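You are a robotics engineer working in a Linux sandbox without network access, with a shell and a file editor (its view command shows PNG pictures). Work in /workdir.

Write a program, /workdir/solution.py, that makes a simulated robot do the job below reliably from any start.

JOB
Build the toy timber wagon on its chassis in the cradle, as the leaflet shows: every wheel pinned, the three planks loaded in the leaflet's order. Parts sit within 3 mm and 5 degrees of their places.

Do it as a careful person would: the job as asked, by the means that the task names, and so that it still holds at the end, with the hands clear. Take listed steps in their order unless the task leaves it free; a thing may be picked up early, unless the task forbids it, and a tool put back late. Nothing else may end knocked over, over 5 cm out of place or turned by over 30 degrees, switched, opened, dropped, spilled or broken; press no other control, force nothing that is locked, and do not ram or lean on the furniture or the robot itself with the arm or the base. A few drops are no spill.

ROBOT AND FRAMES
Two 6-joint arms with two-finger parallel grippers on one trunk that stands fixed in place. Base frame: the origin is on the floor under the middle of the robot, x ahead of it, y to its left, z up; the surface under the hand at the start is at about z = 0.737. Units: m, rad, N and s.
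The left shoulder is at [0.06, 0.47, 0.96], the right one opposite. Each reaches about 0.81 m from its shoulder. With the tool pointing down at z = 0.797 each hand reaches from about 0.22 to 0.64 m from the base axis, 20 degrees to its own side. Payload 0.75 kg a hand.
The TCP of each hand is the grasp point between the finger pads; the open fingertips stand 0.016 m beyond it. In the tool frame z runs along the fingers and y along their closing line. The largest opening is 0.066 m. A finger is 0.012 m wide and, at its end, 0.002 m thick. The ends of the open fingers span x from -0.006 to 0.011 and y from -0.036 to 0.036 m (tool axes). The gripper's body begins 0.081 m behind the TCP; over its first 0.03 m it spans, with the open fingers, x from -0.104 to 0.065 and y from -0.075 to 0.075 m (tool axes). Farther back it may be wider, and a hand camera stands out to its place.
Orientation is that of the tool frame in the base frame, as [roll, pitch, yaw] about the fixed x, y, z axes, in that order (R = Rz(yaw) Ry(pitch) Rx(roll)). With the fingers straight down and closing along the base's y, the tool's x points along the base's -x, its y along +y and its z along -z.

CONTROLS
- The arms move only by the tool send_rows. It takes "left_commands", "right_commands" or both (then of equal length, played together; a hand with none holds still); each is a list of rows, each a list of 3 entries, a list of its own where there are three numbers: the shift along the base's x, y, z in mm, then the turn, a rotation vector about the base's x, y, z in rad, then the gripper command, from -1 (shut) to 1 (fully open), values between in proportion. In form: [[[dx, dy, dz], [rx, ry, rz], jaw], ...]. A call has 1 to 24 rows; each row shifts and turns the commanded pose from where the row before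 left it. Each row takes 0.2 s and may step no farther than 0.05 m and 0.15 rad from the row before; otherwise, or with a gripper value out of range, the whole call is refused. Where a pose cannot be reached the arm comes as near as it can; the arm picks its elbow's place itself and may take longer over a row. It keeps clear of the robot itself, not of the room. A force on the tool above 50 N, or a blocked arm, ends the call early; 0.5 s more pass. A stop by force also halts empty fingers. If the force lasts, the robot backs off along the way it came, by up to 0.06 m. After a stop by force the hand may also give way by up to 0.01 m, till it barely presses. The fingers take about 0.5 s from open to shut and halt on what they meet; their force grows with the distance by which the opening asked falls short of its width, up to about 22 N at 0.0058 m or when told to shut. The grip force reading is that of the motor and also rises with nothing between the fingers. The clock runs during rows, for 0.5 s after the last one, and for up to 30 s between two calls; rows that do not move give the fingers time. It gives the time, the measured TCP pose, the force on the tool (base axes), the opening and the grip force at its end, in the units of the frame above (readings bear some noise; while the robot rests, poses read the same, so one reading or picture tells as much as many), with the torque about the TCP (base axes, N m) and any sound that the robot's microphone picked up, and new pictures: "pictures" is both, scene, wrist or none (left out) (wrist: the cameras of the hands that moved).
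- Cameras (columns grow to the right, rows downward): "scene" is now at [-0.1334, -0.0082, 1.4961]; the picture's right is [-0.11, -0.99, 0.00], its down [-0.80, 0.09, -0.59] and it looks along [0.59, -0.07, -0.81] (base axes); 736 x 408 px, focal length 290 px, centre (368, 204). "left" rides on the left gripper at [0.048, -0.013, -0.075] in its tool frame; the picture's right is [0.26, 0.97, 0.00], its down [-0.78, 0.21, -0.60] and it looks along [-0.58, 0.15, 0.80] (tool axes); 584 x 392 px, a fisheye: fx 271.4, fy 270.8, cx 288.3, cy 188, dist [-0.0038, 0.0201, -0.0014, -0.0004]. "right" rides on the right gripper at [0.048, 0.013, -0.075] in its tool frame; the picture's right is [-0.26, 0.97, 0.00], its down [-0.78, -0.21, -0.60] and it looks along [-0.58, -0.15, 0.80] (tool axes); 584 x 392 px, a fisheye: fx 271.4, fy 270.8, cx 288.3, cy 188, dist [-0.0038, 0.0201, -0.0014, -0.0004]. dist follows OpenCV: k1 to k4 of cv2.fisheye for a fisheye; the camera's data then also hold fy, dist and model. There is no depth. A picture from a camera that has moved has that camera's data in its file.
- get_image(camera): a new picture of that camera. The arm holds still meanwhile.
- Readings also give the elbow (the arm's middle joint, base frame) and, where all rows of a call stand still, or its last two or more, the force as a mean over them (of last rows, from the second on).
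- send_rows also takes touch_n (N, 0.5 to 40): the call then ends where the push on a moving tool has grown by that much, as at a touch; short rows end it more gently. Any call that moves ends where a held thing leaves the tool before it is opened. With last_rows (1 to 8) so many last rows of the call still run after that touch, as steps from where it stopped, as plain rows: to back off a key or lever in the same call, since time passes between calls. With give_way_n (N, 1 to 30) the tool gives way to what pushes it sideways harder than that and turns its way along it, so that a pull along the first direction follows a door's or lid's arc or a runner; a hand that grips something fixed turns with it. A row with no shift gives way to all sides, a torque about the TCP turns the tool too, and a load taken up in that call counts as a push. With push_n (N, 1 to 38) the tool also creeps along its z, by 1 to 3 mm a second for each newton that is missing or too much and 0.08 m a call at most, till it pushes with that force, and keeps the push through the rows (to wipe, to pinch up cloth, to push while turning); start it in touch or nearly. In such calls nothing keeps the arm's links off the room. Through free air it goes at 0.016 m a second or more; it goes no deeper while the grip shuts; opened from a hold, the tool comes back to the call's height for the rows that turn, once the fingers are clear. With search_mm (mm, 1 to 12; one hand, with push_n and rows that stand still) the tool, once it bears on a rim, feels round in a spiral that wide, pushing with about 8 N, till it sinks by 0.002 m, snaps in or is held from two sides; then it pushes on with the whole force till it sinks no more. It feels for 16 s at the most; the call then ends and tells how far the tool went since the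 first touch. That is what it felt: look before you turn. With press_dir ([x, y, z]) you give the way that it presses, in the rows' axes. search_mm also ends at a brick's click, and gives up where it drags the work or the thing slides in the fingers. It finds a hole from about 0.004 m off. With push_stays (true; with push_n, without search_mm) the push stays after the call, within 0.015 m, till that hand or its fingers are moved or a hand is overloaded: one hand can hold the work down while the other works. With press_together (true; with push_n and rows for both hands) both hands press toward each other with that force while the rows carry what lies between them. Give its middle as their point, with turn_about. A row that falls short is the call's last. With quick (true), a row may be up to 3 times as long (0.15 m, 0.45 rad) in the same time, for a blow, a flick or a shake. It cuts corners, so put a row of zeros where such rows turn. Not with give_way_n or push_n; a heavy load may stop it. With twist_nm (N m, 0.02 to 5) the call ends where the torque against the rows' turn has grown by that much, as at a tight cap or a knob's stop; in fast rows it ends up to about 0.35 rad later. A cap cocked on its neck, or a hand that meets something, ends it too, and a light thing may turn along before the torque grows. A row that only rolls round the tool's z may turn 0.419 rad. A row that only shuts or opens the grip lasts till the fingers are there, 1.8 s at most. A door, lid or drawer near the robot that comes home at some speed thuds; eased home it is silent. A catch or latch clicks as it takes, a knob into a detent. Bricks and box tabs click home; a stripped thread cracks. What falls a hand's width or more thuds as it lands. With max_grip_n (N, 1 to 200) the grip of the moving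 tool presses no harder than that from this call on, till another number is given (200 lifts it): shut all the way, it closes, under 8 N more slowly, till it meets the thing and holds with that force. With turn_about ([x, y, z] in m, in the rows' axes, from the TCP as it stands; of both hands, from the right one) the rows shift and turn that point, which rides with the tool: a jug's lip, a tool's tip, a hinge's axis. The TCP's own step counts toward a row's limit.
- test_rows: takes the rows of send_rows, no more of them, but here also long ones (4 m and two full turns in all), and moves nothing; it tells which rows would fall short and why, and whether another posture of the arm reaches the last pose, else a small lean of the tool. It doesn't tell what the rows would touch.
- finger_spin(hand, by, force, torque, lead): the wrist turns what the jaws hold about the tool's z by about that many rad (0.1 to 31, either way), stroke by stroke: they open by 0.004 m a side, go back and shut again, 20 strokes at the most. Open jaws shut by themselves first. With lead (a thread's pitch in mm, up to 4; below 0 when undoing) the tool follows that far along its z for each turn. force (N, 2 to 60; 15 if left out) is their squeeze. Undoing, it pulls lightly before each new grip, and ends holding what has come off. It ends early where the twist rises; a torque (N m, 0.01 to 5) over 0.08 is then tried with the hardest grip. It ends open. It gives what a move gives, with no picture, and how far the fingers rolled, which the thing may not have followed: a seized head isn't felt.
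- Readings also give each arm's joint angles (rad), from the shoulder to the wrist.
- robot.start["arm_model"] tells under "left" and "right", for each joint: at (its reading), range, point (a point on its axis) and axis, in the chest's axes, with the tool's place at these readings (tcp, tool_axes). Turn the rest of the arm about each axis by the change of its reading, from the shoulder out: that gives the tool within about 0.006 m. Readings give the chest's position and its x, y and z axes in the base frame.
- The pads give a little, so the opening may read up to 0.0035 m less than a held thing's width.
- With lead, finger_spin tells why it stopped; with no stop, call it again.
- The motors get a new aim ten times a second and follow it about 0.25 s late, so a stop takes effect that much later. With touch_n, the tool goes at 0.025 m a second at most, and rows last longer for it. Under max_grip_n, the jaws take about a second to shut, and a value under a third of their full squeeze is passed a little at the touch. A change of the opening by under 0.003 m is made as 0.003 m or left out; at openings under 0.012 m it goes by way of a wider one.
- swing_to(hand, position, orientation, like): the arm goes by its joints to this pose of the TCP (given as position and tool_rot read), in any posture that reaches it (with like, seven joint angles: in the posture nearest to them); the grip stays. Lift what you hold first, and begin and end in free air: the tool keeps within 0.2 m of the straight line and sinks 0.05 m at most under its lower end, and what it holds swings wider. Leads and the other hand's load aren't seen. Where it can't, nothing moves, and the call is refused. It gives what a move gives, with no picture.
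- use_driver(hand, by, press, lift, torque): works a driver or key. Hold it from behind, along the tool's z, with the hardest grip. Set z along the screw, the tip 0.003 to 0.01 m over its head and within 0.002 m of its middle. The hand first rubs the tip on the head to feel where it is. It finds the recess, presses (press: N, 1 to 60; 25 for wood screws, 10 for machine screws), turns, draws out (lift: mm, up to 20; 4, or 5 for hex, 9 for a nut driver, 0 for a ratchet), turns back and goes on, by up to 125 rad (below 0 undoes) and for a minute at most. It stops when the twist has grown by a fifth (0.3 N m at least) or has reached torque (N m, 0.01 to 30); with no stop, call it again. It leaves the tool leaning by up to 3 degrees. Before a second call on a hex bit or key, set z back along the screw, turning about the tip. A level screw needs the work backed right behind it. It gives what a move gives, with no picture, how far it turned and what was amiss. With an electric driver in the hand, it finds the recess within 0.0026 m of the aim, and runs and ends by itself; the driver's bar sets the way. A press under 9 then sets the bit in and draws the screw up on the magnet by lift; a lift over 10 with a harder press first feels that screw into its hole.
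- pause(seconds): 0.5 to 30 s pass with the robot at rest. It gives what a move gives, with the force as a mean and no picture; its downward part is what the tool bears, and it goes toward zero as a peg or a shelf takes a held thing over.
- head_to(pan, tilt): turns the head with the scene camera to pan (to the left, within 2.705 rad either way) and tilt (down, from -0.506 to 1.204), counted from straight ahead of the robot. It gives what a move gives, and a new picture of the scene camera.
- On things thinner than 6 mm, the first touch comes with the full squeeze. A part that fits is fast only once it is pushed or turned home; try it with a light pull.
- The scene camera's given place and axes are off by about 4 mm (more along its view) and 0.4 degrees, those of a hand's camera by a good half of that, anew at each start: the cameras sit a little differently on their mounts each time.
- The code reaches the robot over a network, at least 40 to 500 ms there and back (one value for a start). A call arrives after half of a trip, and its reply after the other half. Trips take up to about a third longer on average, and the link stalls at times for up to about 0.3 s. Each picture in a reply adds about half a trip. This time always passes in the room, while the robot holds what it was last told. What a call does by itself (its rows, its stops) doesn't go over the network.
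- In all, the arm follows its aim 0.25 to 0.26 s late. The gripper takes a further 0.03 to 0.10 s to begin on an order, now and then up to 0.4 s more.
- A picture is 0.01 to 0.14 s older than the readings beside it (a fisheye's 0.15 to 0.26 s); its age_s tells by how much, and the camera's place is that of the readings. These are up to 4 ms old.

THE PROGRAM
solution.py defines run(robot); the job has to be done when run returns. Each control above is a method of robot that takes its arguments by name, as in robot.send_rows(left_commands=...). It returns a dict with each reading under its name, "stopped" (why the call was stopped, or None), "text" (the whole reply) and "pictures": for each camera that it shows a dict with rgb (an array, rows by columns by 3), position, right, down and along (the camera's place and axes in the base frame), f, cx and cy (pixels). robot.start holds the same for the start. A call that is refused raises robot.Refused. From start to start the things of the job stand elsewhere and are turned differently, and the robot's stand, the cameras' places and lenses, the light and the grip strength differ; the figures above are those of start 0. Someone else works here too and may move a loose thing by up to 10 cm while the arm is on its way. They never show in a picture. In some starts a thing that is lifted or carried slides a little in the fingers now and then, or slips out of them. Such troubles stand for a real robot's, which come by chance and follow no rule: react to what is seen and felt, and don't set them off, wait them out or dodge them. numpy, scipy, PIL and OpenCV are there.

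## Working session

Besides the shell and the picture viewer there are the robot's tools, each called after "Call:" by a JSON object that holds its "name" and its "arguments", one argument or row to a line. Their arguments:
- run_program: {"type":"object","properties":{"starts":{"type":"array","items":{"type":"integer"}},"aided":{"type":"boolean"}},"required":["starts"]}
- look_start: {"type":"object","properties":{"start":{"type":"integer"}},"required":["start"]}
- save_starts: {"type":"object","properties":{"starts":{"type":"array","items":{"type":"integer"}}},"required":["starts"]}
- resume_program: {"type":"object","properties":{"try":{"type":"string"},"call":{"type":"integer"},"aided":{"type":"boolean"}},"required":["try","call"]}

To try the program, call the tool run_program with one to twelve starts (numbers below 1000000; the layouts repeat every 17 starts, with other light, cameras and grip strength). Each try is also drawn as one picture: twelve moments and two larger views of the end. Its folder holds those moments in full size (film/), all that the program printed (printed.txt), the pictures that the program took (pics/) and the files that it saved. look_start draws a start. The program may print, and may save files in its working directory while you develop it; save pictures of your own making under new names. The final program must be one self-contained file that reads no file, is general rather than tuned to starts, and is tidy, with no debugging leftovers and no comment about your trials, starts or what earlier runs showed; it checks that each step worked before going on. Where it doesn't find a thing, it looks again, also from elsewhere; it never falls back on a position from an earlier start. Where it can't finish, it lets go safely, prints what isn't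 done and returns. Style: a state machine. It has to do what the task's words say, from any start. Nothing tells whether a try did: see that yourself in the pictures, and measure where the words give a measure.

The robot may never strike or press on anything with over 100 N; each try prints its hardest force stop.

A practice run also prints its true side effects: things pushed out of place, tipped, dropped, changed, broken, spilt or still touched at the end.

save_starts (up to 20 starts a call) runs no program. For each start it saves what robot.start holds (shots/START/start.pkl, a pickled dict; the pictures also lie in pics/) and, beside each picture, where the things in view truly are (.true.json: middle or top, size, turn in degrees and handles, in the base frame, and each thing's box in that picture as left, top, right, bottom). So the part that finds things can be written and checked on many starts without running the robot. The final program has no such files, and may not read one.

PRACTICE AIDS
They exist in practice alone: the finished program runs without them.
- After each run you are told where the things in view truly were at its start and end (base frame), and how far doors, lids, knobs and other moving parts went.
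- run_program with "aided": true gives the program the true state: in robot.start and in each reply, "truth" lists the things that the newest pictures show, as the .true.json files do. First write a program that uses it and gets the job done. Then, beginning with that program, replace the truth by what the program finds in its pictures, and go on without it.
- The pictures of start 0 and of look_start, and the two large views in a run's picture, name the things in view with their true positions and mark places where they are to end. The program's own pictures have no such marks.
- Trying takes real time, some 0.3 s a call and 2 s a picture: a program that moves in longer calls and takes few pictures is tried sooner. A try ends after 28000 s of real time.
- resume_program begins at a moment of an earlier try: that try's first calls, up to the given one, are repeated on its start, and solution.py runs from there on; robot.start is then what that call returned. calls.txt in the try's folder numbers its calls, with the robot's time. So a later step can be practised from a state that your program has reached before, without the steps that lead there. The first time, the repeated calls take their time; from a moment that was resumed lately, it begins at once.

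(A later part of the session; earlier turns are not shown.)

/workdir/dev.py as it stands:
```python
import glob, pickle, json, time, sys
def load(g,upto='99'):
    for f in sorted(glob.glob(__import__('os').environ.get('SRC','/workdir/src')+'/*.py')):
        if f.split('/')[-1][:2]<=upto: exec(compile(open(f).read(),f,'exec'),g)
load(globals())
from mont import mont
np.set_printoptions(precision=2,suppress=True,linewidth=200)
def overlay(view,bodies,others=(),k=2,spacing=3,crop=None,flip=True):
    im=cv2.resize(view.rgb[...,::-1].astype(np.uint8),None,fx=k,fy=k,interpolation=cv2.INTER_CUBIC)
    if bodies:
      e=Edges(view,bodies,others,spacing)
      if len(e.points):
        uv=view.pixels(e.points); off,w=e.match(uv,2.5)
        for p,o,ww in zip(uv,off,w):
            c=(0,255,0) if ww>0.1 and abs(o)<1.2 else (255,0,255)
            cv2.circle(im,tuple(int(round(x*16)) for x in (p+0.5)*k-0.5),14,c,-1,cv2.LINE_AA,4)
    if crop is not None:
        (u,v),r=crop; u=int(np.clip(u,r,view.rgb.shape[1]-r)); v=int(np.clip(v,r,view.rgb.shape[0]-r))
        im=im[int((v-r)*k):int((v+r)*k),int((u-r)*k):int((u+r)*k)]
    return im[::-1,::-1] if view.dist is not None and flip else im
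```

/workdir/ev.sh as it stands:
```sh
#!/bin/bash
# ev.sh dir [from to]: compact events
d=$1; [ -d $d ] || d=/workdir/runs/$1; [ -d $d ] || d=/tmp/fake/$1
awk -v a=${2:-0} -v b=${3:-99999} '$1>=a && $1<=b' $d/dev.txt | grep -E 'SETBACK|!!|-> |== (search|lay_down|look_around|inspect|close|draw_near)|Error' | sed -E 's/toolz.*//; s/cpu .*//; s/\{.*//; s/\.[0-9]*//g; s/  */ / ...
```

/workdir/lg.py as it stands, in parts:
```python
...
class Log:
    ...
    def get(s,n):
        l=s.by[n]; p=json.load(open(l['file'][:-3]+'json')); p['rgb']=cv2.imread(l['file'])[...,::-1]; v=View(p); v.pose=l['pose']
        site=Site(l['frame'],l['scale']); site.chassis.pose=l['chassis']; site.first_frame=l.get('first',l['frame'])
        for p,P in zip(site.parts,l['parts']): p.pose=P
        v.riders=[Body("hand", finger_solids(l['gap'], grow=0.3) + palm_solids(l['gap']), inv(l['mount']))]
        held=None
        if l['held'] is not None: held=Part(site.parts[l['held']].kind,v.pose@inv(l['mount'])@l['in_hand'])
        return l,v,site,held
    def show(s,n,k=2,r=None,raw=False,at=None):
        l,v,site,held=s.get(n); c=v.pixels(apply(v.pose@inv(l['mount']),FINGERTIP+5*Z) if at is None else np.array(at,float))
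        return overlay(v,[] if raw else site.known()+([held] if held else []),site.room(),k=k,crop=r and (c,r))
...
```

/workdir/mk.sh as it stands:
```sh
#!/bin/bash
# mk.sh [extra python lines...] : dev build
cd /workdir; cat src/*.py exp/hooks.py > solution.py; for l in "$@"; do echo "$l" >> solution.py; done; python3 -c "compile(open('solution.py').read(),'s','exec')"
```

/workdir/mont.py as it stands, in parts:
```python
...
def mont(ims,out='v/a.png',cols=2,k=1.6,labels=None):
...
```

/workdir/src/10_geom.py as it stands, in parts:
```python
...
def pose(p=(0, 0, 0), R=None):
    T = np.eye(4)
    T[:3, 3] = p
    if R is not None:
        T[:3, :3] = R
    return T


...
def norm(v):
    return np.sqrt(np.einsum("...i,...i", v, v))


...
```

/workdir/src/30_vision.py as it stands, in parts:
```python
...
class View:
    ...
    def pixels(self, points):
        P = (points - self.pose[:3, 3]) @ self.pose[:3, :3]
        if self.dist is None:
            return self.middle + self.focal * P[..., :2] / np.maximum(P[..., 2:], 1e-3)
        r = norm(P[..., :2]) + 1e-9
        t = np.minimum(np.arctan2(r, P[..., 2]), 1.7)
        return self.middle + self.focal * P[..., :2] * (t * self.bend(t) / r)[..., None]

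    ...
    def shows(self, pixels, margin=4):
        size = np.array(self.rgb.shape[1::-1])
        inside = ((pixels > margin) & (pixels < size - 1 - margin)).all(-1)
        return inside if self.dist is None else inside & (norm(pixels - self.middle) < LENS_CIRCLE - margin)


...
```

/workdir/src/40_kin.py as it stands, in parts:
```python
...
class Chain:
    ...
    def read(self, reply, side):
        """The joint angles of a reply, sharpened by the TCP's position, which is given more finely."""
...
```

Call:
{"name": "resume_program", "arguments": {
  "try": "033_start173",
  "call": 461,
  "aided": true
}}

```text
start 173: the program ran to its end; ended at 1563 s after 157 calls; force stops 0; side effects: none; picture: runs/034_start173/film.png
truly, at the start (base frame, m): small wheel middle [0.451, 0.187, 0.788], turned 1.0 degrees; linchpin middle [0.501, -0.177, 0.764], turned 37.0 degrees; small wheel middle [0.459, -0.221, 0.788], turned 1.0 degrees; large wheel middle [0.551, 0.189, 0.796], turned -49.0 degrees; linchpin middle [0.657, -0.319, 0.764], turned -106.0 degrees; large wheel middle [0.559, -0.22, 0.796], turned -49.0 degrees; linchpin middle [0.616, -0.393, 0.764], turned -89.0 degrees; wagon bolster middle [0.37, 0.179, 0.768], turned 93.0 degrees; wagon bolster middle [0.384, -0.253, 0.768], turned 99.0 degrees; wagon stake middle [0.447, -0.356, 0.799], turned -89.0 degrees; wagon stake middle [0.492, -0.356, 0.799], turned -89.0 degrees; wagon stake middle [0.536, -0.355, 0.799], turned -89.0 degrees; wagon stake middle [0.581, -0.354, 0.799], turned -89.0 degrees; dark toy plank middle [0.5, 0.273, 0.772], turned -89.0 degrees; pale toy plank middle [0.498, 0.351, 0.772], turned -89.0 degrees; reddish toy plank middle [0.657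, 0.256, 0.772], turned 1.0 degrees
truly, at the end (base frame, m): small wheel middle [0.518, 0.04, 0.789], turned 1.0 degrees; linchpin middle [0.655, -0.093, 0.803], turned -174.0 degrees; small wheel middle [0.52, -0.073, 0.789], turned 1.0 degrees; large wheel middle [0.654, 0.042, 0.797], turned 1.0 degrees; linchpin middle [0.52, -0.094, 0.795], turned 134.0 degrees; large wheel middle [0.655, -0.071, 0.797], turned 1.0 degrees; wagon bolster middle [0.654, -0.014, 0.834], turned -91.0 degrees; wagon bolster middle [0.519, -0.016, 0.834], turned -89.0 degrees; wagon stake middle [0.519, -0.044, 0.861], turned 5.0 degrees; wagon stake middle [0.519, 0.012, 0.861], turned -110.0 degrees; wagon stake middle [0.654, -0.042, 0.861], turned -148.0 degrees; dark toy plank middle [0.585, -0.016, 0.85], turned 91.0 degrees; pale toy plank middle [0.586, -0.016, 0.862], turned 91.0 degrees; reddish toy plank middle [0.586, -0.015, 0.874], turned 91.0 degrees; ash egg cup middle [0.47, 0.833, 0.767], turned -89.0 degrees
true 17 worst [('rear right stake', 1.9), ('rear left wheel', 1.3)] tilt 4
The wagon is built.
seated 17 calls 618 clock 1563 cpu 35
```

```bash
cd /workdir; ./mk.sh "LIMIT=2600"; rm -rf old/src035; cp -r src old/src035; df -h . | tail -1
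```

```text
/dev/vda        252G   19G   63G  23% /
```

Call:
{"name": "run_program", "arguments": {
  "starts": [180,181,182,183,184,185,186,187,188,189],
  "aided": true
}}

```text
start 180: the program ran to its end; ended at 1662 s after 627 calls; force stops 0; side effects: none; picture: runs/035_start180/film.png
truly, at the start (base frame, m): small wheel middle [0.434, 0.127, 0.773], turned 3.0 degrees; linchpin middle [0.667, -0.195, 0.75], turned -136.0 degrees; small wheel middle [0.456, -0.269, 0.773], turned 3.0 degrees; linchpin middle [0.393, -0.363, 0.75], turned -99.0 degrees; large wheel middle [0.531, 0.132, 0.781], turned 3.0 degrees; large wheel middle [0.552, -0.264, 0.781], turned 3.0 degrees; linchpin middle [0.648, -0.455, 0.75], turned 65.0 degrees; wagon bolster middle [0.42, 0.051, 0.754], turned -7.0 degrees; wagon bolster middle [0.389, -0.227, 0.754], turned -80.0 degrees; wagon stake middle [0.448, -0.4, 0.784], turned -87.0 degrees; wagon stake middle [0.492, -0.398, 0.784], turned -87.0 degrees; wagon stake middle [0.535, -0.396, 0.784], turned -87.0 degrees; wagon stake middle [0.579, -0.393, 0.784], turned -87.0 degrees; dark toy plank middle [0.478, 0.212, 0.758], turned -87.0 degrees; pale toy plank middle [0.474, 0.287, 0.758], turned -87.0 degrees; reddish toy plank middle [0.631, 0.201, 0.758], turned 3.0 degrees
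truly, at the end (base frame, m): small wheel middle [0.5, -0.013, 0.774], turned 3.0 degrees; small wheel middle [0.506, -0.122, 0.774], turned 3.0 degrees; linchpin middle [0.506, -0.143, 0.78], turned -167.0 degrees; large wheel middle [0.631, -0.006, 0.782], turned 3.0 degrees; large wheel middle [0.637, -0.115, 0.782], turned 3.0 degrees; linchpin middle [0.498, 0.007, 0.78], turned -32.0 degrees; wagon bolster middle [0.634, -0.061, 0.817], turned -88.0 degrees; wagon bolster middle [0.503, -0.067, 0.817], turned 92.0 degrees; wagon stake middle [0.504, -0.095, 0.843], turned -136.0 degrees; wagon stake middle [0.502, -0.04, 0.843], turned -99.0 degrees; wagon stake middle [0.635, -0.088, 0.843], turned 81.0 degrees; wagon stake middle [0.633, -0.033, 0.843], turned -159.0 degrees; dark toy plank middle [0.568, -0.064, 0.833], turned 93.0 degrees; pale toy plank middle [0.568, -0.063, 0.844], turned 93.0 degrees; reddish toy plank middle [0.568, -0.063, 0.856], turned 93.0 degrees; ash egg cup middle [0.428, 0.779, 0.753], turned -87.0 degrees
true 17 worst [('reddish plank', 1.7), ('front right stake', 1.1)] tilt 4
The wagon is built.
seated 17 calls 627 clock 1662 cpu 148

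start 181: the program ran to its end; ended at 1503 s after 607 calls; force stops 0; side effects: none; picture: runs/035_start181/film.png
truly, at the start (base frame, m): small wheel middle [0.403, 0.15, 0.78], turned -171.0 degrees; linchpin middle [0.596, -0.335, 0.757], turned -175.0 degrees; small wheel middle [0.443, -0.245, 0.78], turned -171.0 degrees; linchpin middle [0.464, -0.447, 0.757], turned 78.0 degrees; large wheel middle [0.499, 0.16, 0.788], turned 6.0 degrees; linchpin middle [0.638, -0.268, 0.757], turned -135.0 degrees; large wheel middle [0.54, -0.235, 0.788], turned 6.0 degrees; linchpin middle [0.502, -0.422, 0.757], turned -69.0 degrees; wagon bolster middle [0.366, -0.255, 0.761], turned -93.0 degrees; wagon bolster middle [0.679, -0.217, 0.761], turned 112.0 degrees; wagon stake middle [0.442, -0.377, 0.791], turned -84.0 degrees; wagon stake middle [0.486, -0.373, 0.791], turned -84.0 degrees; wagon stake middle [0.529, -0.368, 0.791], turned -84.0 degrees; wagon stake middle [0.573, -0.364, 0.791], turned -84.0 degrees; dark toy plank middle [0.442, 0.237, 0.765], turned -84.0 degrees; pale toy plank middle [0.435, 0.312, 0.765], turned -84.0 degrees
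truly, at the end (base frame, m): small wheel middle [0.472, 0.02, 0.782], turned -174.0 degrees; linchpin middle [0.469, 0.04, 0.787], turned 85.0 degrees; small wheel middle [0.483, -0.089, 0.782], turned 6.0 degrees; large wheel middle [0.603, 0.033, 0.789], turned 6.0 degrees; linchpin middle [0.617, -0.097, 0.795], turned -84.0 degrees; large wheel middle [0.614, -0.076, 0.789], turned 6.0 degrees; linchpin middle [0.485, -0.11, 0.787], turned -161.0 degrees; wagon bolster middle [0.608, -0.021, 0.825], turned -83.0 degrees; wagon bolster middle [0.477, -0.035, 0.825], turned -85.0 degrees; wagon stake middle [0.48, -0.062, 0.851], turned -2.0 degrees; wagon stake middle [0.475, -0.007, 0.851], turned -96.0 degrees; wagon stake middle [0.611, -0.049, 0.851], turned 4.0 degrees; wagon stake middle [0.605, 0.006, 0.851], turned -140.0 degrees; dark toy plank middle [0.543, -0.027, 0.84], turned 96.0 degrees; pale toy plank middle [0.544, -0.027, 0.852], turned 96.0 degrees; reddish toy plank middle [0.544, -0.028, 0.864], turned 96.0 degrees
true 17 worst [('pale plank', 1.9), ('reddish plank', 1.5)] tilt 4
The wagon is built.
seated 17 calls 607 clock 1503 cpu 149

start 182: the program ran to its end; ended at 1299 s after 599 calls; force stops 0; side effects: none; picture: runs/035_start182/film.png
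truly, at the start (base frame, m): small wheel middle [0.418, 0.246, 0.778], turned -171.0 degrees; linchpin middle [0.365, -0.1, 0.755], turned -5.0 degrees; small wheel middle [0.401, -0.141, 0.778], turned -171.0 degrees; linchpin middle [0.329, -0.193, 0.755], turned 95.0 degrees; large wheel middle [0.512, 0.242, 0.785], turned -3.0 degrees; linchpin middle [0.577, -0.318, 0.755], turned -45.0 degrees; large wheel middle [0.496, -0.145, 0.785], turned -3.0 degrees; linchpin middle [0.481, -0.342, 0.755], turned 56.0 degrees; wagon bolster middle [0.356, 0.138, 0.759], turned -56.0 degrees; wagon bolster middle [0.445, 0.194, 0.759], turned -174.0 degrees; wagon stake middle [0.381, -0.268, 0.788], turned -92.0 degrees; wagon stake middle [0.424, -0.27, 0.788], turned -92.0 degrees; wagon stake middle [0.466, -0.272, 0.788], turned -92.0 degrees; wagon stake middle [0.509, -0.274, 0.788], turned -92.0 degrees; dark toy plank middle [0.469, 0.325, 0.763], turned -92.0 degrees; pale toy plank middle [0.472, 0.398, 0.763], turned -92.0 degrees
truly, at the end (base frame, m): small wheel middle [0.467, 0.104, 0.779], turned -3.0 degrees; linchpin middle [0.468, 0.124, 0.784], turned 21.0 degrees; small wheel middle [0.461, -0.002, 0.779], turned -3.0 degrees; large wheel middle [0.595, 0.096, 0.786], turned -3.0 degrees; linchpin middle [0.588, -0.03, 0.792], turned -178.0 degrees; large wheel middle [0.589, -0.01, 0.786], turned -3.0 degrees; linchpin middle [0.46, -0.023, 0.785], turned -168.0 degrees; wagon bolster middle [0.464, 0.05, 0.821], turned 86.0 degrees; wagon bolster middle [0.592, 0.043, 0.821], turned 87.0 degrees; wagon stake middle [0.462, 0.024, 0.846], turned -151.0 degrees; wagon stake middle [0.466, 0.077, 0.846], turned -127.0 degrees; wagon stake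 middle [0.591, 0.017, 0.846], turned 60.0 degrees; wagon stake middle [0.593, 0.07, 0.846], turned -149.0 degrees; dark toy plank middle [0.527, 0.046, 0.836], turned 87.0 degrees; pale toy plank middle [0.528, 0.047, 0.847], turned 87.0 degrees; reddish toy plank middle [0.528, 0.047, 0.859], turned 87.0 degrees
true 16 worst [('rear right wheel', 1.1), ('rear left wheel', 1.1)] tilt 4
The wagon is built.
seated 17 calls 599 clock 1299 cpu 142

start 183: the program ran to its end; ended at 1868 s after 736 calls; force stops 0; side effects: none; picture: runs/035_start183/film.png
truly, at the start (base frame, m): small wheel middle [0.399, 0.289, 0.787], turned -44.0 degrees; linchpin middle [0.553, -0.199, 0.763], turned -78.0 degrees; small wheel middle [0.436, -0.116, 0.787], turned -44.0 degrees; linchpin middle [0.346, 0.084, 0.763], turned 116.0 degrees; large wheel middle [0.498, 0.298, 0.795], turned -119.0 degrees; linchpin middle [0.411, -0.294, 0.763], turned -119.0 degrees; large wheel middle [0.535, -0.107, 0.795], turned -119.0 degrees; linchpin middle [0.565, -0.013, 0.763], turned 81.0 degrees; wagon bolster middle [0.333, 0.165, 0.768], turned 111.0 degrees; wagon bolster middle [0.369, -0.016, 0.768], turned 158.0 degrees; wagon stake middle [0.433, -0.251, 0.798], turned -85.0 degrees; wagon stake middle [0.478, -0.247, 0.798], turned -85.0 degrees; wagon stake middle [0.522, -0.242, 0.798], turned -85.0 degrees; wagon stake middle [0.567, -0.238, 0.798], turned -85.0 degrees; dark toy plank middle [0.441, 0.378, 0.772], turned -85.0 degrees; pale toy plank middle [0.434, 0.455, 0.772], turned -85.0 degrees
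truly, at the end (base frame, m): small wheel middle [0.471, 0.147, 0.788], turned 5.0 degrees; linchpin middle [0.469, 0.168, 0.794], turned 63.0 degrees; small wheel middle [0.48, 0.034, 0.788], turned 5.0 degrees; large wheel middle [0.605, 0.157, 0.796], turned 5.0 degrees; large wheel middle [0.614, 0.046, 0.796], turned 5.0 degrees; linchpin middle [0.616, 0.025, 0.802], turned 80.0 degrees; wagon bolster middle [0.609, 0.102, 0.832], turned -85.0 degrees; wagon bolster middle [0.476, 0.091, 0.832], turned 94.0 degrees; wagon stake middle [0.478, 0.063, 0.859], turned 0.0 degrees; wagon stake middle [0.474, 0.12, 0.859], turned 38.0 degrees; wagon stake middle [0.607, 0.131, 0.859], turned 18.0 degrees; wagon stake middle [0.612, 0.074, 0.859], turned 83.0 degrees; dark toy plank middle [0.542, 0.097, 0.848], turned 95.0 degrees; pale toy plank middle [0.541, 0.095, 0.86], turned 95.0 degrees; reddish toy plank middle [0.542, 0.098, 0.872], turned -84.0 degrees; plywood panel middle [0.58, -0.782, 0.818], turned -83.0 degrees
Setback: stopped in row 15 (right hand): the held thing left the tool; the commanded pose is now the measured one
Setback: the linchpin has slipped out
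Setback: the fingers did not close on the linchpin
true 17 worst [('reddish plank', 1.3), ('front bolster', 1.0)] tilt 4
The wagon is built.
seated 17 calls 736 clock 1868 cpu 187

start 184: the program ran to its end; ended at 1399 s after 634 calls; force stops 0; side effects: none; picture: runs/035_start184/film.png
truly, at the start (base frame, m): small wheel middle [0.394, 0.161, 0.774], turned -3.0 degrees; linchpin middle [0.471, -0.281, 0.75], turned -19.0 degrees; small wheel middle [0.371, -0.239, 0.774], turned -3.0 degrees; linchpin middle [0.544, -0.183, 0.75], turned 6.0 degrees; large wheel middle [0.492, 0.156, 0.782], turned -169.0 degrees; linchpin middle [0.478, -0.412, 0.75], turned -10.0 degrees; large wheel middle [0.469, -0.244, 0.782], turned -169.0 degrees; wagon bolster middle [0.435, -0.167, 0.755], turned -11.0 degrees; wagon bolster middle [0.322, -0.044, 0.755], turned -150.0 degrees; wagon stake middle [0.349, -0.369, 0.785], turned -93.0 degrees; wagon stake middle [0.393, -0.372, 0.785], turned -93.0 degrees; wagon stake middle [0.437, -0.374, 0.785], turned -93.0 degrees; wagon stake middle [0.481, -0.377, 0.785], turned -93.0 degrees; dark toy plank middle [0.448, 0.241, 0.759], turned -93.0 degrees; pale toy plank middle [0.452, 0.317, 0.759], turned -93.0 degrees; reddish toy plank middle [0.6, 0.213, 0.759], turned -3.0 degrees
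truly, at the end (base frame, m): small wheel middle [0.445, 0.015, 0.775], turned -3.0 degrees; linchpin middle [0.447, 0.035, 0.781], turned 3.0 degrees; small wheel middle [0.438, -0.096, 0.775], turned -3.0 degrees; linchpin middle [0.57, -0.124, 0.789], turned 166.0 degrees; large wheel middle [0.578, 0.006, 0.783], turned -3.0 degrees; linchpin middle [0.437, -0.117, 0.781], turned 152.0 degrees; large wheel middle [0.571, -0.103, 0.783], turned -3.0 degrees; wagon bolster middle [0.574, -0.048, 0.819], turned 88.0 degrees; wagon bolster middle [0.442, -0.04, 0.819], turned -93.0 degrees; wagon stake middle [0.44, -0.068, 0.845], turned -153.0 degrees; wagon stake middle [0.444, -0.013, 0.845], turned -127.0 degrees; wagon stake middle [0.574, -0.076, 0.845], turned -129.0 degrees; wagon stake middle [0.575, -0.02, 0.845], turned -172.0 degrees; dark toy plank middle [0.509, -0.044, 0.834], turned 87.0 degrees; pale toy plank middle [0.509, -0.044, 0.846], turned 87.0 degrees; reddish toy plank middle [0.51, -0.044, 0.858], turned 86.0 degrees
true 17 worst [('rear left stake', 2.2), ('pale plank', 1.3)] tilt 4
The wagon is built.
seated 17 calls 634 clock 1399 cpu 155

start 185: the program ran to its end; ended at 1344 s after 633 calls; force stops 0; side effects: none; picture: runs/035_start185/film.png
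truly, at the start (base frame, m): small wheel middle [0.52, 0.155, 0.783], turned -1.0 degrees; linchpin middle [0.453, -0.257, 0.759], turned -42.0 degrees; small wheel middle [0.511, -0.25, 0.783], turned -1.0 degrees; linchpin middle [0.734, -0.294, 0.759], turned 124.0 degrees; large wheel middle [0.619, 0.152, 0.791], turned -116.0 degrees; large wheel middle [0.609, -0.252, 0.791], turned -116.0 degrees; linchpin middle [0.459, -0.22, 0.759], turned -76.0 degrees; wagon bolster middle [0.464, 0.043, 0.763], turned 111.0 degrees; wagon bolster middle [0.468, -0.184, 0.763], turned -173.0 degrees; wagon stake middle [0.493, -0.383, 0.794], turned -91.0 degrees; wagon stake middle [0.537, -0.384, 0.794], turned -91.0 degrees; wagon stake middle [0.582, -0.385, 0.794], turned -91.0 degrees; wagon stake middle [0.626, -0.386, 0.794], turned -91.0 degrees; dark toy plank middle [0.571, 0.237, 0.767], turned -91.0 degrees; pale toy plank middle [0.573, 0.314, 0.767], turned -91.0 degrees; reddish toy plank middle [0.726, 0.214, 0.767], turned -1.0 degrees
truly, at the end (base frame, m): small wheel middle [0.578, 0.007, 0.784], turned -2.0 degrees; linchpin middle [0.574, -0.125, 0.79], turned 122.0 degrees; small wheel middle [0.575, -0.104, 0.784], turned -2.0 degrees; linchpin middle [0.578, 0.029, 0.79], turned 18.0 degrees; large wheel middle [0.712, 0.003, 0.792], turned -2.0 degrees; large wheel middle [0.709, -0.108, 0.792], turned -2.0 degrees; wagon bolster middle [0.71, -0.052, 0.828], turned 90.0 degrees; wagon bolster middle [0.576, -0.048, 0.828], turned 88.0 degrees; wagon stake middle [0.575, -0.077, 0.854], turned -127.0 degrees; wagon stake middle [0.577, -0.02, 0.854], turned -118.0 degrees; wagon stake middle [0.71, -0.08, 0.854], turned -174.0 degrees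; wagon stake middle [0.71, -0.024, 0.854], turned -148.0 degrees; dark toy plank middle [0.644, -0.049, 0.844], turned 89.0 degrees; pale toy plank middle [0.642, -0.05, 0.855], turned 88.0 degrees; reddish toy plank middle [0.642, -0.049, 0.867], turned 88.0 degrees
true 17 worst [('rear left stake', 1.6), ('reddish plank', 1.4)] tilt 4
The wagon is built.
seated 17 calls 633 clock 1344 cpu 152

start 186: the program ran to its end; ended at 1528 s after 647 calls; force stops 0; side effects: none; picture: runs/035_start186/film.png
truly, at the start (base frame, m): small wheel middle [0.3, 0.28, 0.775], turned 14.0 degrees; small wheel middle [0.395, -0.102, 0.775], turned 14.0 degrees; linchpin middle [0.602, -0.159, 0.752], turned -123.0 degrees; large wheel middle [0.394, 0.303, 0.783], turned 14.0 degrees; large wheel middle [0.488, -0.079, 0.783], turned 14.0 degrees; linchpin middle [0.446, -0.121, 0.752], turned 85.0 degrees; wagon bolster middle [0.281, 0.198, 0.756], turned -77.0 degrees; wagon bolster middle [0.611, -0.071, 0.756], turned -113.0 degrees; wagon stake middle [0.412, -0.232, 0.786], turned -76.0 degrees; wagon stake middle [0.454, -0.221, 0.786], turned -76.0 degrees; wagon stake middle [0.496, -0.211, 0.786], turned -76.0 degrees; wagon stake middle [0.538, -0.201, 0.786], turned -76.0 degrees; dark toy plank middle [0.327, 0.371, 0.76], turned -76.0 degrees; pale toy plank middle [0.309, 0.444, 0.76], turned -76.0 degrees; reddish toy plank middle [0.479, 0.389, 0.76], turned 14.0 degrees; wagon chassis middle [0.455, 0.116, 0.794], turned -76.0 degrees
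truly, at the end (base frame, m): small wheel middle [0.394, 0.156, 0.777], turned 14.0 degrees; small wheel middle [0.42, 0.049, 0.777], turned 14.0 degrees; large wheel middle [0.522, 0.186, 0.784], turned 14.0 degrees; large wheel middle [0.547, 0.08, 0.784], turned 14.0 degrees; linchpin middle [0.39, 0.175, 0.782], turned -43.0 degrees; wagon bolster middle [0.534, 0.133, 0.819], turned 106.0 degrees; wagon bolster middle [0.408, 0.102, 0.819], turned -77.0 degrees; wagon stake middle [0.414, 0.076, 0.845], turned 21.0 degrees; wagon stake middle [0.401, 0.129, 0.845], turned 29.0 degrees; wagon stake middle [0.542, 0.107, 0.845], turned 9.0 degrees; wagon stake middle [0.527, 0.16, 0.845], turned 31.0 degrees; dark toy plank middle [0.47, 0.118, 0.835], turned 104.0 degrees; pale toy plank middle [0.471, 0.117, 0.846], turned 103.0 degrees; reddish toy plank middle [0.471, 0.117, 0.858], turned -77.0 degrees; plywood panel middle [0.636, -0.746, 0.807], turned -74.0 degrees
Setback: stopped in row 4 (right hand): the held thing left the tool; the commanded pose is now the measured one
true 16 worst [('rear left stake', 1.9), ('dark plank', 1.5)] tilt 4
The wagon is built.
seated 17 calls 647 clock 1528 cpu 157

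start 187: the program ran to its end; ended at 1537 s after 680 calls; force stops 0; side effects: none; picture: runs/035_start187/film.png
truly, at the start (base frame, m): small wheel middle [0.488, 0.114, 0.776], turned -143.0 degrees; linchpin middle [0.501, -0.325, 0.769], turned 81.0 degrees; small wheel middle [0.446, -0.269, 0.776], turned -143.0 degrees; linchpin middle [0.394, -0.13, 0.754], turned 161.0 degrees; large wheel middle [0.582, 0.104, 0.784], turned -6.0 degrees; large wheel middle [0.539, -0.279, 0.784], turned -6.0 degrees; linchpin middle [0.641, -0.293, 0.754], turned 96.0 degrees; wagon bolster middle [0.428, -0.036, 0.758], turned 102.0 degrees; wagon bolster middle [0.433, 0.056, 0.758], turned -21.0 degrees; wagon stake middle [0.418, -0.393, 0.787], turned -96.0 degrees; wagon stake middle [0.46, -0.398, 0.787], turned -96.0 degrees; wagon stake middle [0.502, -0.403, 0.787], turned -96.0 degrees; wagon stake middle [0.544, -0.407, 0.787], turned -96.0 degrees; dark toy plank middle [0.544, 0.188, 0.762], turned -96.0 degrees; pale toy plank middle [0.552, 0.261, 0.762], turned -96.0 degrees; reddish toy plank middle [0.688, 0.153, 0.762], turned -6.0 degrees
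truly, at the end (base frame, m): small wheel middle [0.528, -0.031, 0.778], turned 173.0 degrees; small wheel middle [0.517, -0.136, 0.778], turned -6.0 degrees; linchpin middle [0.516, -0.157, 0.783], turned -129.0 degrees; large wheel middle [0.656, -0.044, 0.785], turned -6.0 degrees; linchpin middle [0.642, -0.169, 0.791], turned -155.0 degrees; large wheel middle [0.644, -0.15, 0.785], turned -6.0 degrees; wagon bolster middle [0.65, -0.096, 0.819], turned 85.0 degrees; wagon bolster middle [0.523, -0.083, 0.819], turned 82.0 degrees; wagon stake middle [0.519, -0.109, 0.845], turned -154.0 degrees; wagon stake middle [0.526, -0.055, 0.845], turned -133.0 degrees; dark toy plank middle [0.586, -0.089, 0.834], turned 84.0 degrees; pale toy plank middle [0.585, -0.088, 0.846], turned 84.0 degrees; reddish toy plank middle [0.586, -0.087, 0.857], turned 84.0 degrees
Setback: the linchpin is not where it was
Setback: the linchpin is not where it was
true 17 worst [('reddish plank', 2.6), ('front right stake', 2.1)] tilt 4
The wagon is built.
seated 17 calls 680 clock 1536 cpu 162

start 188: the program ran to its end; ended at 1385 s after 658 calls; force stops 0; side effects: none; picture: runs/035_start188/film.png
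truly, at the start (base frame, m): small wheel middle [0.485, 0.211, 0.789], turned -11.0 degrees; linchpin middle [0.45, -0.436, 0.754], turned 48.0 degrees; small wheel middle [0.41, -0.177, 0.789], turned -11.0 degrees; linchpin middle [0.466, -0.221, 0.766], turned 67.0 degrees; large wheel middle [0.58, 0.193, 0.797], turned -11.0 degrees; linchpin middle [0.405, -0.341, 0.766], turned 74.0 degrees; large wheel middle [0.505, -0.195, 0.797], turned -11.0 degrees; linchpin middle [0.351, -0.319, 0.766], turned 27.0 degrees; wagon bolster middle [0.415, 0.063, 0.77], turned -120.0 degrees; wagon bolster middle [0.593, -0.159, 0.77], turned 63.0 degrees; wagon stake middle [0.371, -0.302, 0.8], turned -101.0 degrees; wagon stake middle [0.414, -0.31, 0.8], turned -101.0 degrees; wagon stake middle [0.456, -0.318, 0.8], turned -101.0 degrees; wagon stake middle [0.499, -0.326, 0.8], turned -101.0 degrees; dark toy plank middle [0.548, 0.282, 0.774], turned -101.0 degrees; pale toy plank middle [0.562, 0.356, 0.774], turned -101.0 degrees
truly, at the end (base frame, m): small wheel middle [0.512, 0.059, 0.791], turned -11.0 degrees; small wheel middle [0.492, -0.048, 0.791], turned -11.0 degrees; linchpin middle [0.617, -0.092, 0.804], turned -12.0 degrees; large wheel middle [0.641, 0.035, 0.798], turned -11.0 degrees; linchpin middle [0.516, 0.08, 0.796], turned -73.0 degrees; large wheel middle [0.621, -0.072, 0.798], turned -11.0 degrees; linchpin middle [0.488, -0.068, 0.796], turned 146.0 degrees; wagon bolster middle [0.631, -0.018, 0.834], turned -102.0 degrees; wagon bolster middle [0.502, 0.006, 0.834], turned 80.0 degrees; wagon stake middle [0.497, -0.022, 0.86], turned -41.0 degrees; wagon stake middle [0.507, 0.032, 0.86], turned -29.0 degrees; wagon stake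 middle [0.625, -0.045, 0.86], turned -20.0 degrees; wagon stake middle [0.637, 0.008, 0.86], turned -169.0 degrees; dark toy plank middle [0.566, -0.007, 0.849], turned 79.0 degrees; pale toy plank middle [0.566, -0.007, 0.86], turned 79.0 degrees; reddish toy plank middle [0.567, -0.006, 0.872], turned 79.0 degrees
true 16 worst [('rear right stake', 1.6), ('front left stake', 1.5)] tilt 4
The wagon is built.
seated 17 calls 658 clock 1385 cpu 160

start 189: the program ran to its end; ended at 1406 s after 650 calls; force stops 0; side effects: none; picture: runs/035_start189/film.png
truly, at the start (base frame, m): small wheel middle [0.295, 0.328, 0.776], turned 15.0 degrees; linchpin middle [0.274, 0.128, 0.753], turned -127.0 degrees; small wheel middle [0.395, -0.049, 0.776], turned 15.0 degrees; linchpin middle [0.39, -0.198, 0.753], turned 174.0 degrees; large wheel middle [0.387, 0.353, 0.783], turned 15.0 degrees; linchpin middle [0.482, 0.059, 0.753], turned -18.0 degrees; large wheel middle [0.487, -0.025, 0.783], turned 15.0 degrees; linchpin middle [0.485, -0.209, 0.753], turned 27.0 degrees; wagon bolster middle [0.279, 0.254, 0.757], turned -149.0 degrees; wagon bolster middle [0.401, 0.283, 0.757], turned 11.0 degrees; wagon stake middle [0.414, -0.178, 0.787], turned -75.0 degrees; wagon stake middle [0.456, -0.167, 0.787], turned -75.0 degrees; wagon stake middle [0.497, -0.156, 0.787], turned -75.0 degrees; wagon stake middle [0.539, -0.145, 0.787], turned -75.0 degrees; dark toy plank middle [0.321, 0.419, 0.761], turned -75.0 degrees; pale toy plank middle [0.301, 0.491, 0.761], turned -75.0 degrees
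truly, at the end (base frame, m): small wheel middle [0.389, 0.206, 0.777], turned 15.0 degrees; small wheel middle [0.417, 0.1, 0.777], turned 15.0 degrees; linchpin middle [0.384, 0.225, 0.783], turned -8.0 degrees; large wheel middle [0.515, 0.237, 0.785], turned 15.0 degrees; large wheel middle [0.542, 0.133, 0.785], turned 15.0 degrees; wagon bolster middle [0.403, 0.153, 0.819], turned 103.0 degrees; wagon bolster middle [0.528, 0.186, 0.819], turned -73.0 degrees; wagon stake middle [0.409, 0.126, 0.845], turned -4.0 degrees; wagon stake middle [0.397, 0.179, 0.845], turned -111.0 degrees; reddish toy plank middle [0.465, 0.169, 0.858], turned -76.0 degrees; plywood panel middle [0.647, -0.691, 0.807], turned -73.0 degrees; wagon chassis middle [0.452, 0.166, 0.794], turned -75.0 degrees
true 17 worst [('pale plank', 1.4), ('dark plank', 1.4)] tilt 4
The wagon is built.
seated 17 calls 650 clock 1406 cpu 157
```

```bash
cd /workdir; cp -r runs/035_* data/logs/; awk '/-> reddish plank/{f=1} f' data/logs/035_start187/dev.txt | awk '/== press/{p=1} p' | grep -E ' off |seat .*plank|TRUE|release' | sed -E 's/true-seen.*//; s/  */ /g; s/depth.*//' | cut -c1-90; python3 - <<'E'
import re,glob,numpy as np
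R={}
for f in glob.glob('/workdir/data/logs/03[35]_*/dev.txt'):
    for m in re.finditer(r'TRUE (.*?) \[(.*?)\] (\d+)',open(f).read()): R.setdefault(m[1] if 'plank' in m[1] else m[1].split()[-1],[]).append([float(x) for x in m[2].split()])
np.set_printoptions(precision=2,suppress=True)
for k,v in R.items(): v=np.array(v); print(k,len(v),v.mean(0),v.std(0),np.sort(np.linalg.norm(v,axis=1))[-3:])
E
```

```text
619 off [-0.5 0.7 1.8 0.3 0.4 -0. ] 
623 off [-0.2 1. 2.5 0.6 0.1 0. ] 
627 off [-1. -0.2 2.2 0.1 0.4 0.1] 
631 off [-0.5 1.9 2. 0.5 0.6 0.2] 
635 off [-0.5 0.9 3.1 0.4 0.3 0.2] 
635 == release clock 1410 cpu 156 board [-116.3 90.7 -0.5]
638 seat reddish plank 1 0.99/134 1.8 [-0. 1.5 -0.6 0.1 -0.5 -0.4] True 
643 seat dark plank 1 0.98/118 1.0 [ 0.8 0.6 0.1 -0.1 0.1 -0.1] True 
643 seat pale plank 1 0.77/64 0.8 [ 0.6 0.4 0.4 0. 0.1 -0.3] True 
643 seat reddish plank 1 0.98/139 1.7 [ 1.3 1.1 0.5 0.1 0.3 -0. ] True 
652 TRUE front right wheel [-0.6 -0.8 -0.1] 90
652 TRUE front left wheel [ 0.2 -0.1 -0.1] 90
652 TRUE rear right wheel [-0.4 -1.3 -0.6] 90
652 TRUE rear left wheel [ 0.4 0.5 -0.6] 90
652 TRUE rear right linchpin [-0.2 -0.2 0.4] 3
652 TRUE front right linchpin [-0.4 -0.8 -0.1] 3
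652 TRUE rear left linchpin [0.1 0.4 0.4] 4
652 TRUE front left linchpin [-0.1 -0.2 -0.1] 4
652 TRUE rear bolster [ 0.4 0.1 -0.4] 0
652 TRUE front bolster [ 0.2 0.6 -0.4] 0
652 TRUE rear left stake [-0.7 0.5 0.3] 0
652 TRUE rear right stake [0.4 0.7 0.3] 0
652 TRUE front left stake [1.1 1.1 0.3] 2
652 TRUE front right stake [-1.9 0.9 0.3] 0
652 TRUE dark plank [ 0.7 0.9 -0.4] 0
652 TRUE pale plank [0.7 0.9 0.4] 0
652 TRUE reddish plank [1.6 2. 0.1] 0
wheel 76 [-0.08 -0.05 -0.51] [0.41 0.57 0.32] [1.41 1.49 1.51]
linchpin 76 [ 0.02 -0.03  0.08] [0.36 0.38 0.24] [1.02 1.05 1.36]
bolster 38 [-0.04  0.08 -0.15] [0.45 0.38 0.28] [1.07 1.09 1.1 ]
stake 76 [-0.11  0.17 -0.17] [0.82 0.46 0.33] [1.96 2.12 2.17]
dark plank 19 [ 0.27  0.45 -0.05] [0.69 0.55 0.32] [1.42 1.51 2.19]
pale plank 19 [ 0.51  0.36 -0.24] [0.6  0.46 0.31] [1.42 1.44 1.92]
reddish plank 15 [ 0.67  0.22 -0.07] [0.52 0.82 0.36] [1.56 1.71 2.56]
```

```bash
cd /workdir; for s in 033_start170 035_start187 035_start183; do echo "=== $s"; ./ev.sh $s | grep -v '!!' | grep -B1 -A2 '##' | cut -c1-70; done; awk '/SETBACK/{print p2; print p1; print $0} {p2=p1; p1=$0}' data/logs/035_start187/dev.txt | cut -c1-150
```

```text
=== 033_start170
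218 pin [-39 -225 30] -> rear R pin R c0 g3
220 ## the pin is not where it was
220 == search clock 531 
228 pin [-122 -127 5] -> rear R pin R c0 g4
=== 035_start187
221 pin [-39 -224 29] -> rear R pin R c0 g3
223 ## the pin is not where it was
223 == search clock 557 
231 pin [-122 -128 5] -> rear R pin R c0 g4
--
349 pin [-107 -108 5] -> front L pin L c1 g3
352 ## the pin is not where it was
352 == search clock 835 
367 pin [-111 -48 5] -> front L pin L c0 g4
=== 035_start183
168 large wheel [-0 -203 37] -> rear R wheel R c0 g0
179 ## stopped in row 15 (right hand): the held thing L the tool; the 
181 == search clock 513 
188 large wheel [92 -263 14] -> rear R wheel R c3 g3
--
317 pin [2 -293 5] -> None R c13 g124 risk 5
330 ## the pin has slipped out
332 == search clock 875 
338 pin [2 -292 5] -> None R c11 g124 risk 5
349 ## the fingers did not close on the pin
349 == look_around clock 914 
377 == search clock 985 
221    linchpin [ -39.2 -224.8   29.8] -> rear right linchpin right cost 0.62 grip 3 risk 0 open 23 toolz [-3.9  2.5 -8.9]
222          mv 12 miss [ 0.7 -0.3  0.5] trim [-0.2  0.2 -0. ] F [ 1.5  1.1 -1.3]
223 ## SETBACK the linchpin is not where it was
350          mv 22 miss [ 0.4 -0.8 -1.1] trim [-0.6 -0.2  0.5] F [-0.9  4.   0.8]
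351          mv 2 miss [-0.1 -1.3  1.3] trim [-0.4  0.3 -0. ] F [-0.5  2.2  0.2]
352 ## SETBACK the linchpin is not where it was
```

```bash
cd /workdir; awk '$1>=221 && $1<=228' data/logs/035_start187/dev.txt | grep ident | cut -c1-100; awk '$1>=218 && $1<=228' data/logs/033_start170/dev.txt | grep ident | cut -c1-100; cat > t55.py <<'E'
from lg import *
g=Log('035_start187'); at=np.array((-39,-224,18.))
N=[]
for n in sorted(g.by):
    if 40<n<=226 and 'file' in g.by[n]:
        l,v,site,h=g.get(n)
        if v.shows(v.pixels(at),20) and norm(at-v.pose[:3,3])<260: N.append(n)
print(N); N=N[-10:]
mont([g.show(n,2,55,True,at=at) for n in N],cols=5,k=1,labels=N)
E
python3 t55.py; ./ev.sh 035_start187 0 225 | cut -c1-60
```

```text
225    ident linchpin 1 0.83 [ -29.5 -215.9    5.1] tilt 90 true-seen [ 0.2  2.7 -0.3] tilt 90
225    ident linchpin 1 0.71 [-29.  -55.1  66.7] tilt 56 true-seen [-103.3  -78.4  -56.7] tilt 90
225    ident linchpin 1 0.49 [ 81.6 -19.6  37.4] tilt 132 true-seen [  26.2 -168.9  -38.9] tilt 90
222    ident linchpin 1 0.80 [ -30.5 -217.6    5.1] tilt 90 true-seen [ 0.   2.6 -0.1] tilt 90
222    ident linchpin 1 0.45 [-23.7 -40.5  56.2] tilt 117 true-seen [-105.9  -76.5  -55.5] tilt 90
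222    ident linchpin 1 0.42 [ 74.4 -22.2  50.4] tilt 89 true-seen [  34.6 -163.   -45.3] tilt 90
226    ident linchpin 2 0.88 [ -30.5 -217.8    5.3] tilt 90 true-seen [ 0.   2.8 -0.2] tilt 90
[58, 60, 78, 84, 89, 91, 110, 125, 127, 129, 133, 136, 139, 141, 144, 172, 174, 178, 182, 223, 225]
65 pin [157 -141 -3] -> None R c6 g18
84 == draw_near clock 236 
125 small wheel [-93 -192 28] -> front R wheel R c0 g0
144 small wheel [-93 192 28] -> front L wheel L c0 g0
168 large wheel [-0 -192 35] -> rear R wheel R c0 g0
190 large wheel [-0 192 35] -> rear L wheel L c0 g0
221 pin [-39 -224 29] -> rear R pin R c0 g3
223 ## the pin is not where it was
223 == search clock 557 
```

View /workdir/v/a.png

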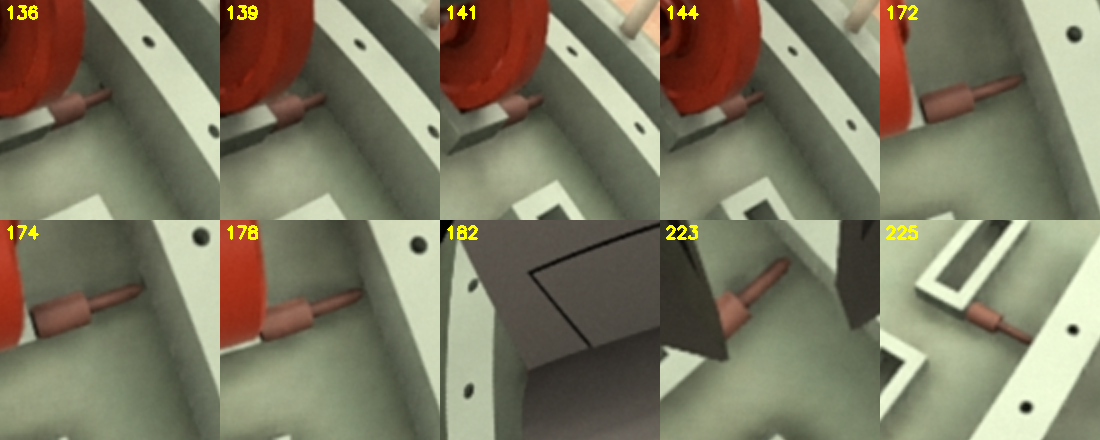

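```bash
cd /workdir; cat src/*.py > solution.py; rm -rf old/src036; cp -r src old/src036; cp solution.py old/solution036.py; python3 -m pyflakes solution.py 2>&1 | head; awk 'length>120' solution.py | wc -l; grep -nE 'open\(|truth|pickle|imwrite|print\(' solution.py; wc -l solution.py; python3 -c "import solution"
```

```text
python3.13: No module named pyflakes
0
2068:                print("Setback:", trouble)
2308:        print("Not done: " + ", ".join(undone) if undone else "The wagon is built.")
2312 solution.py
```

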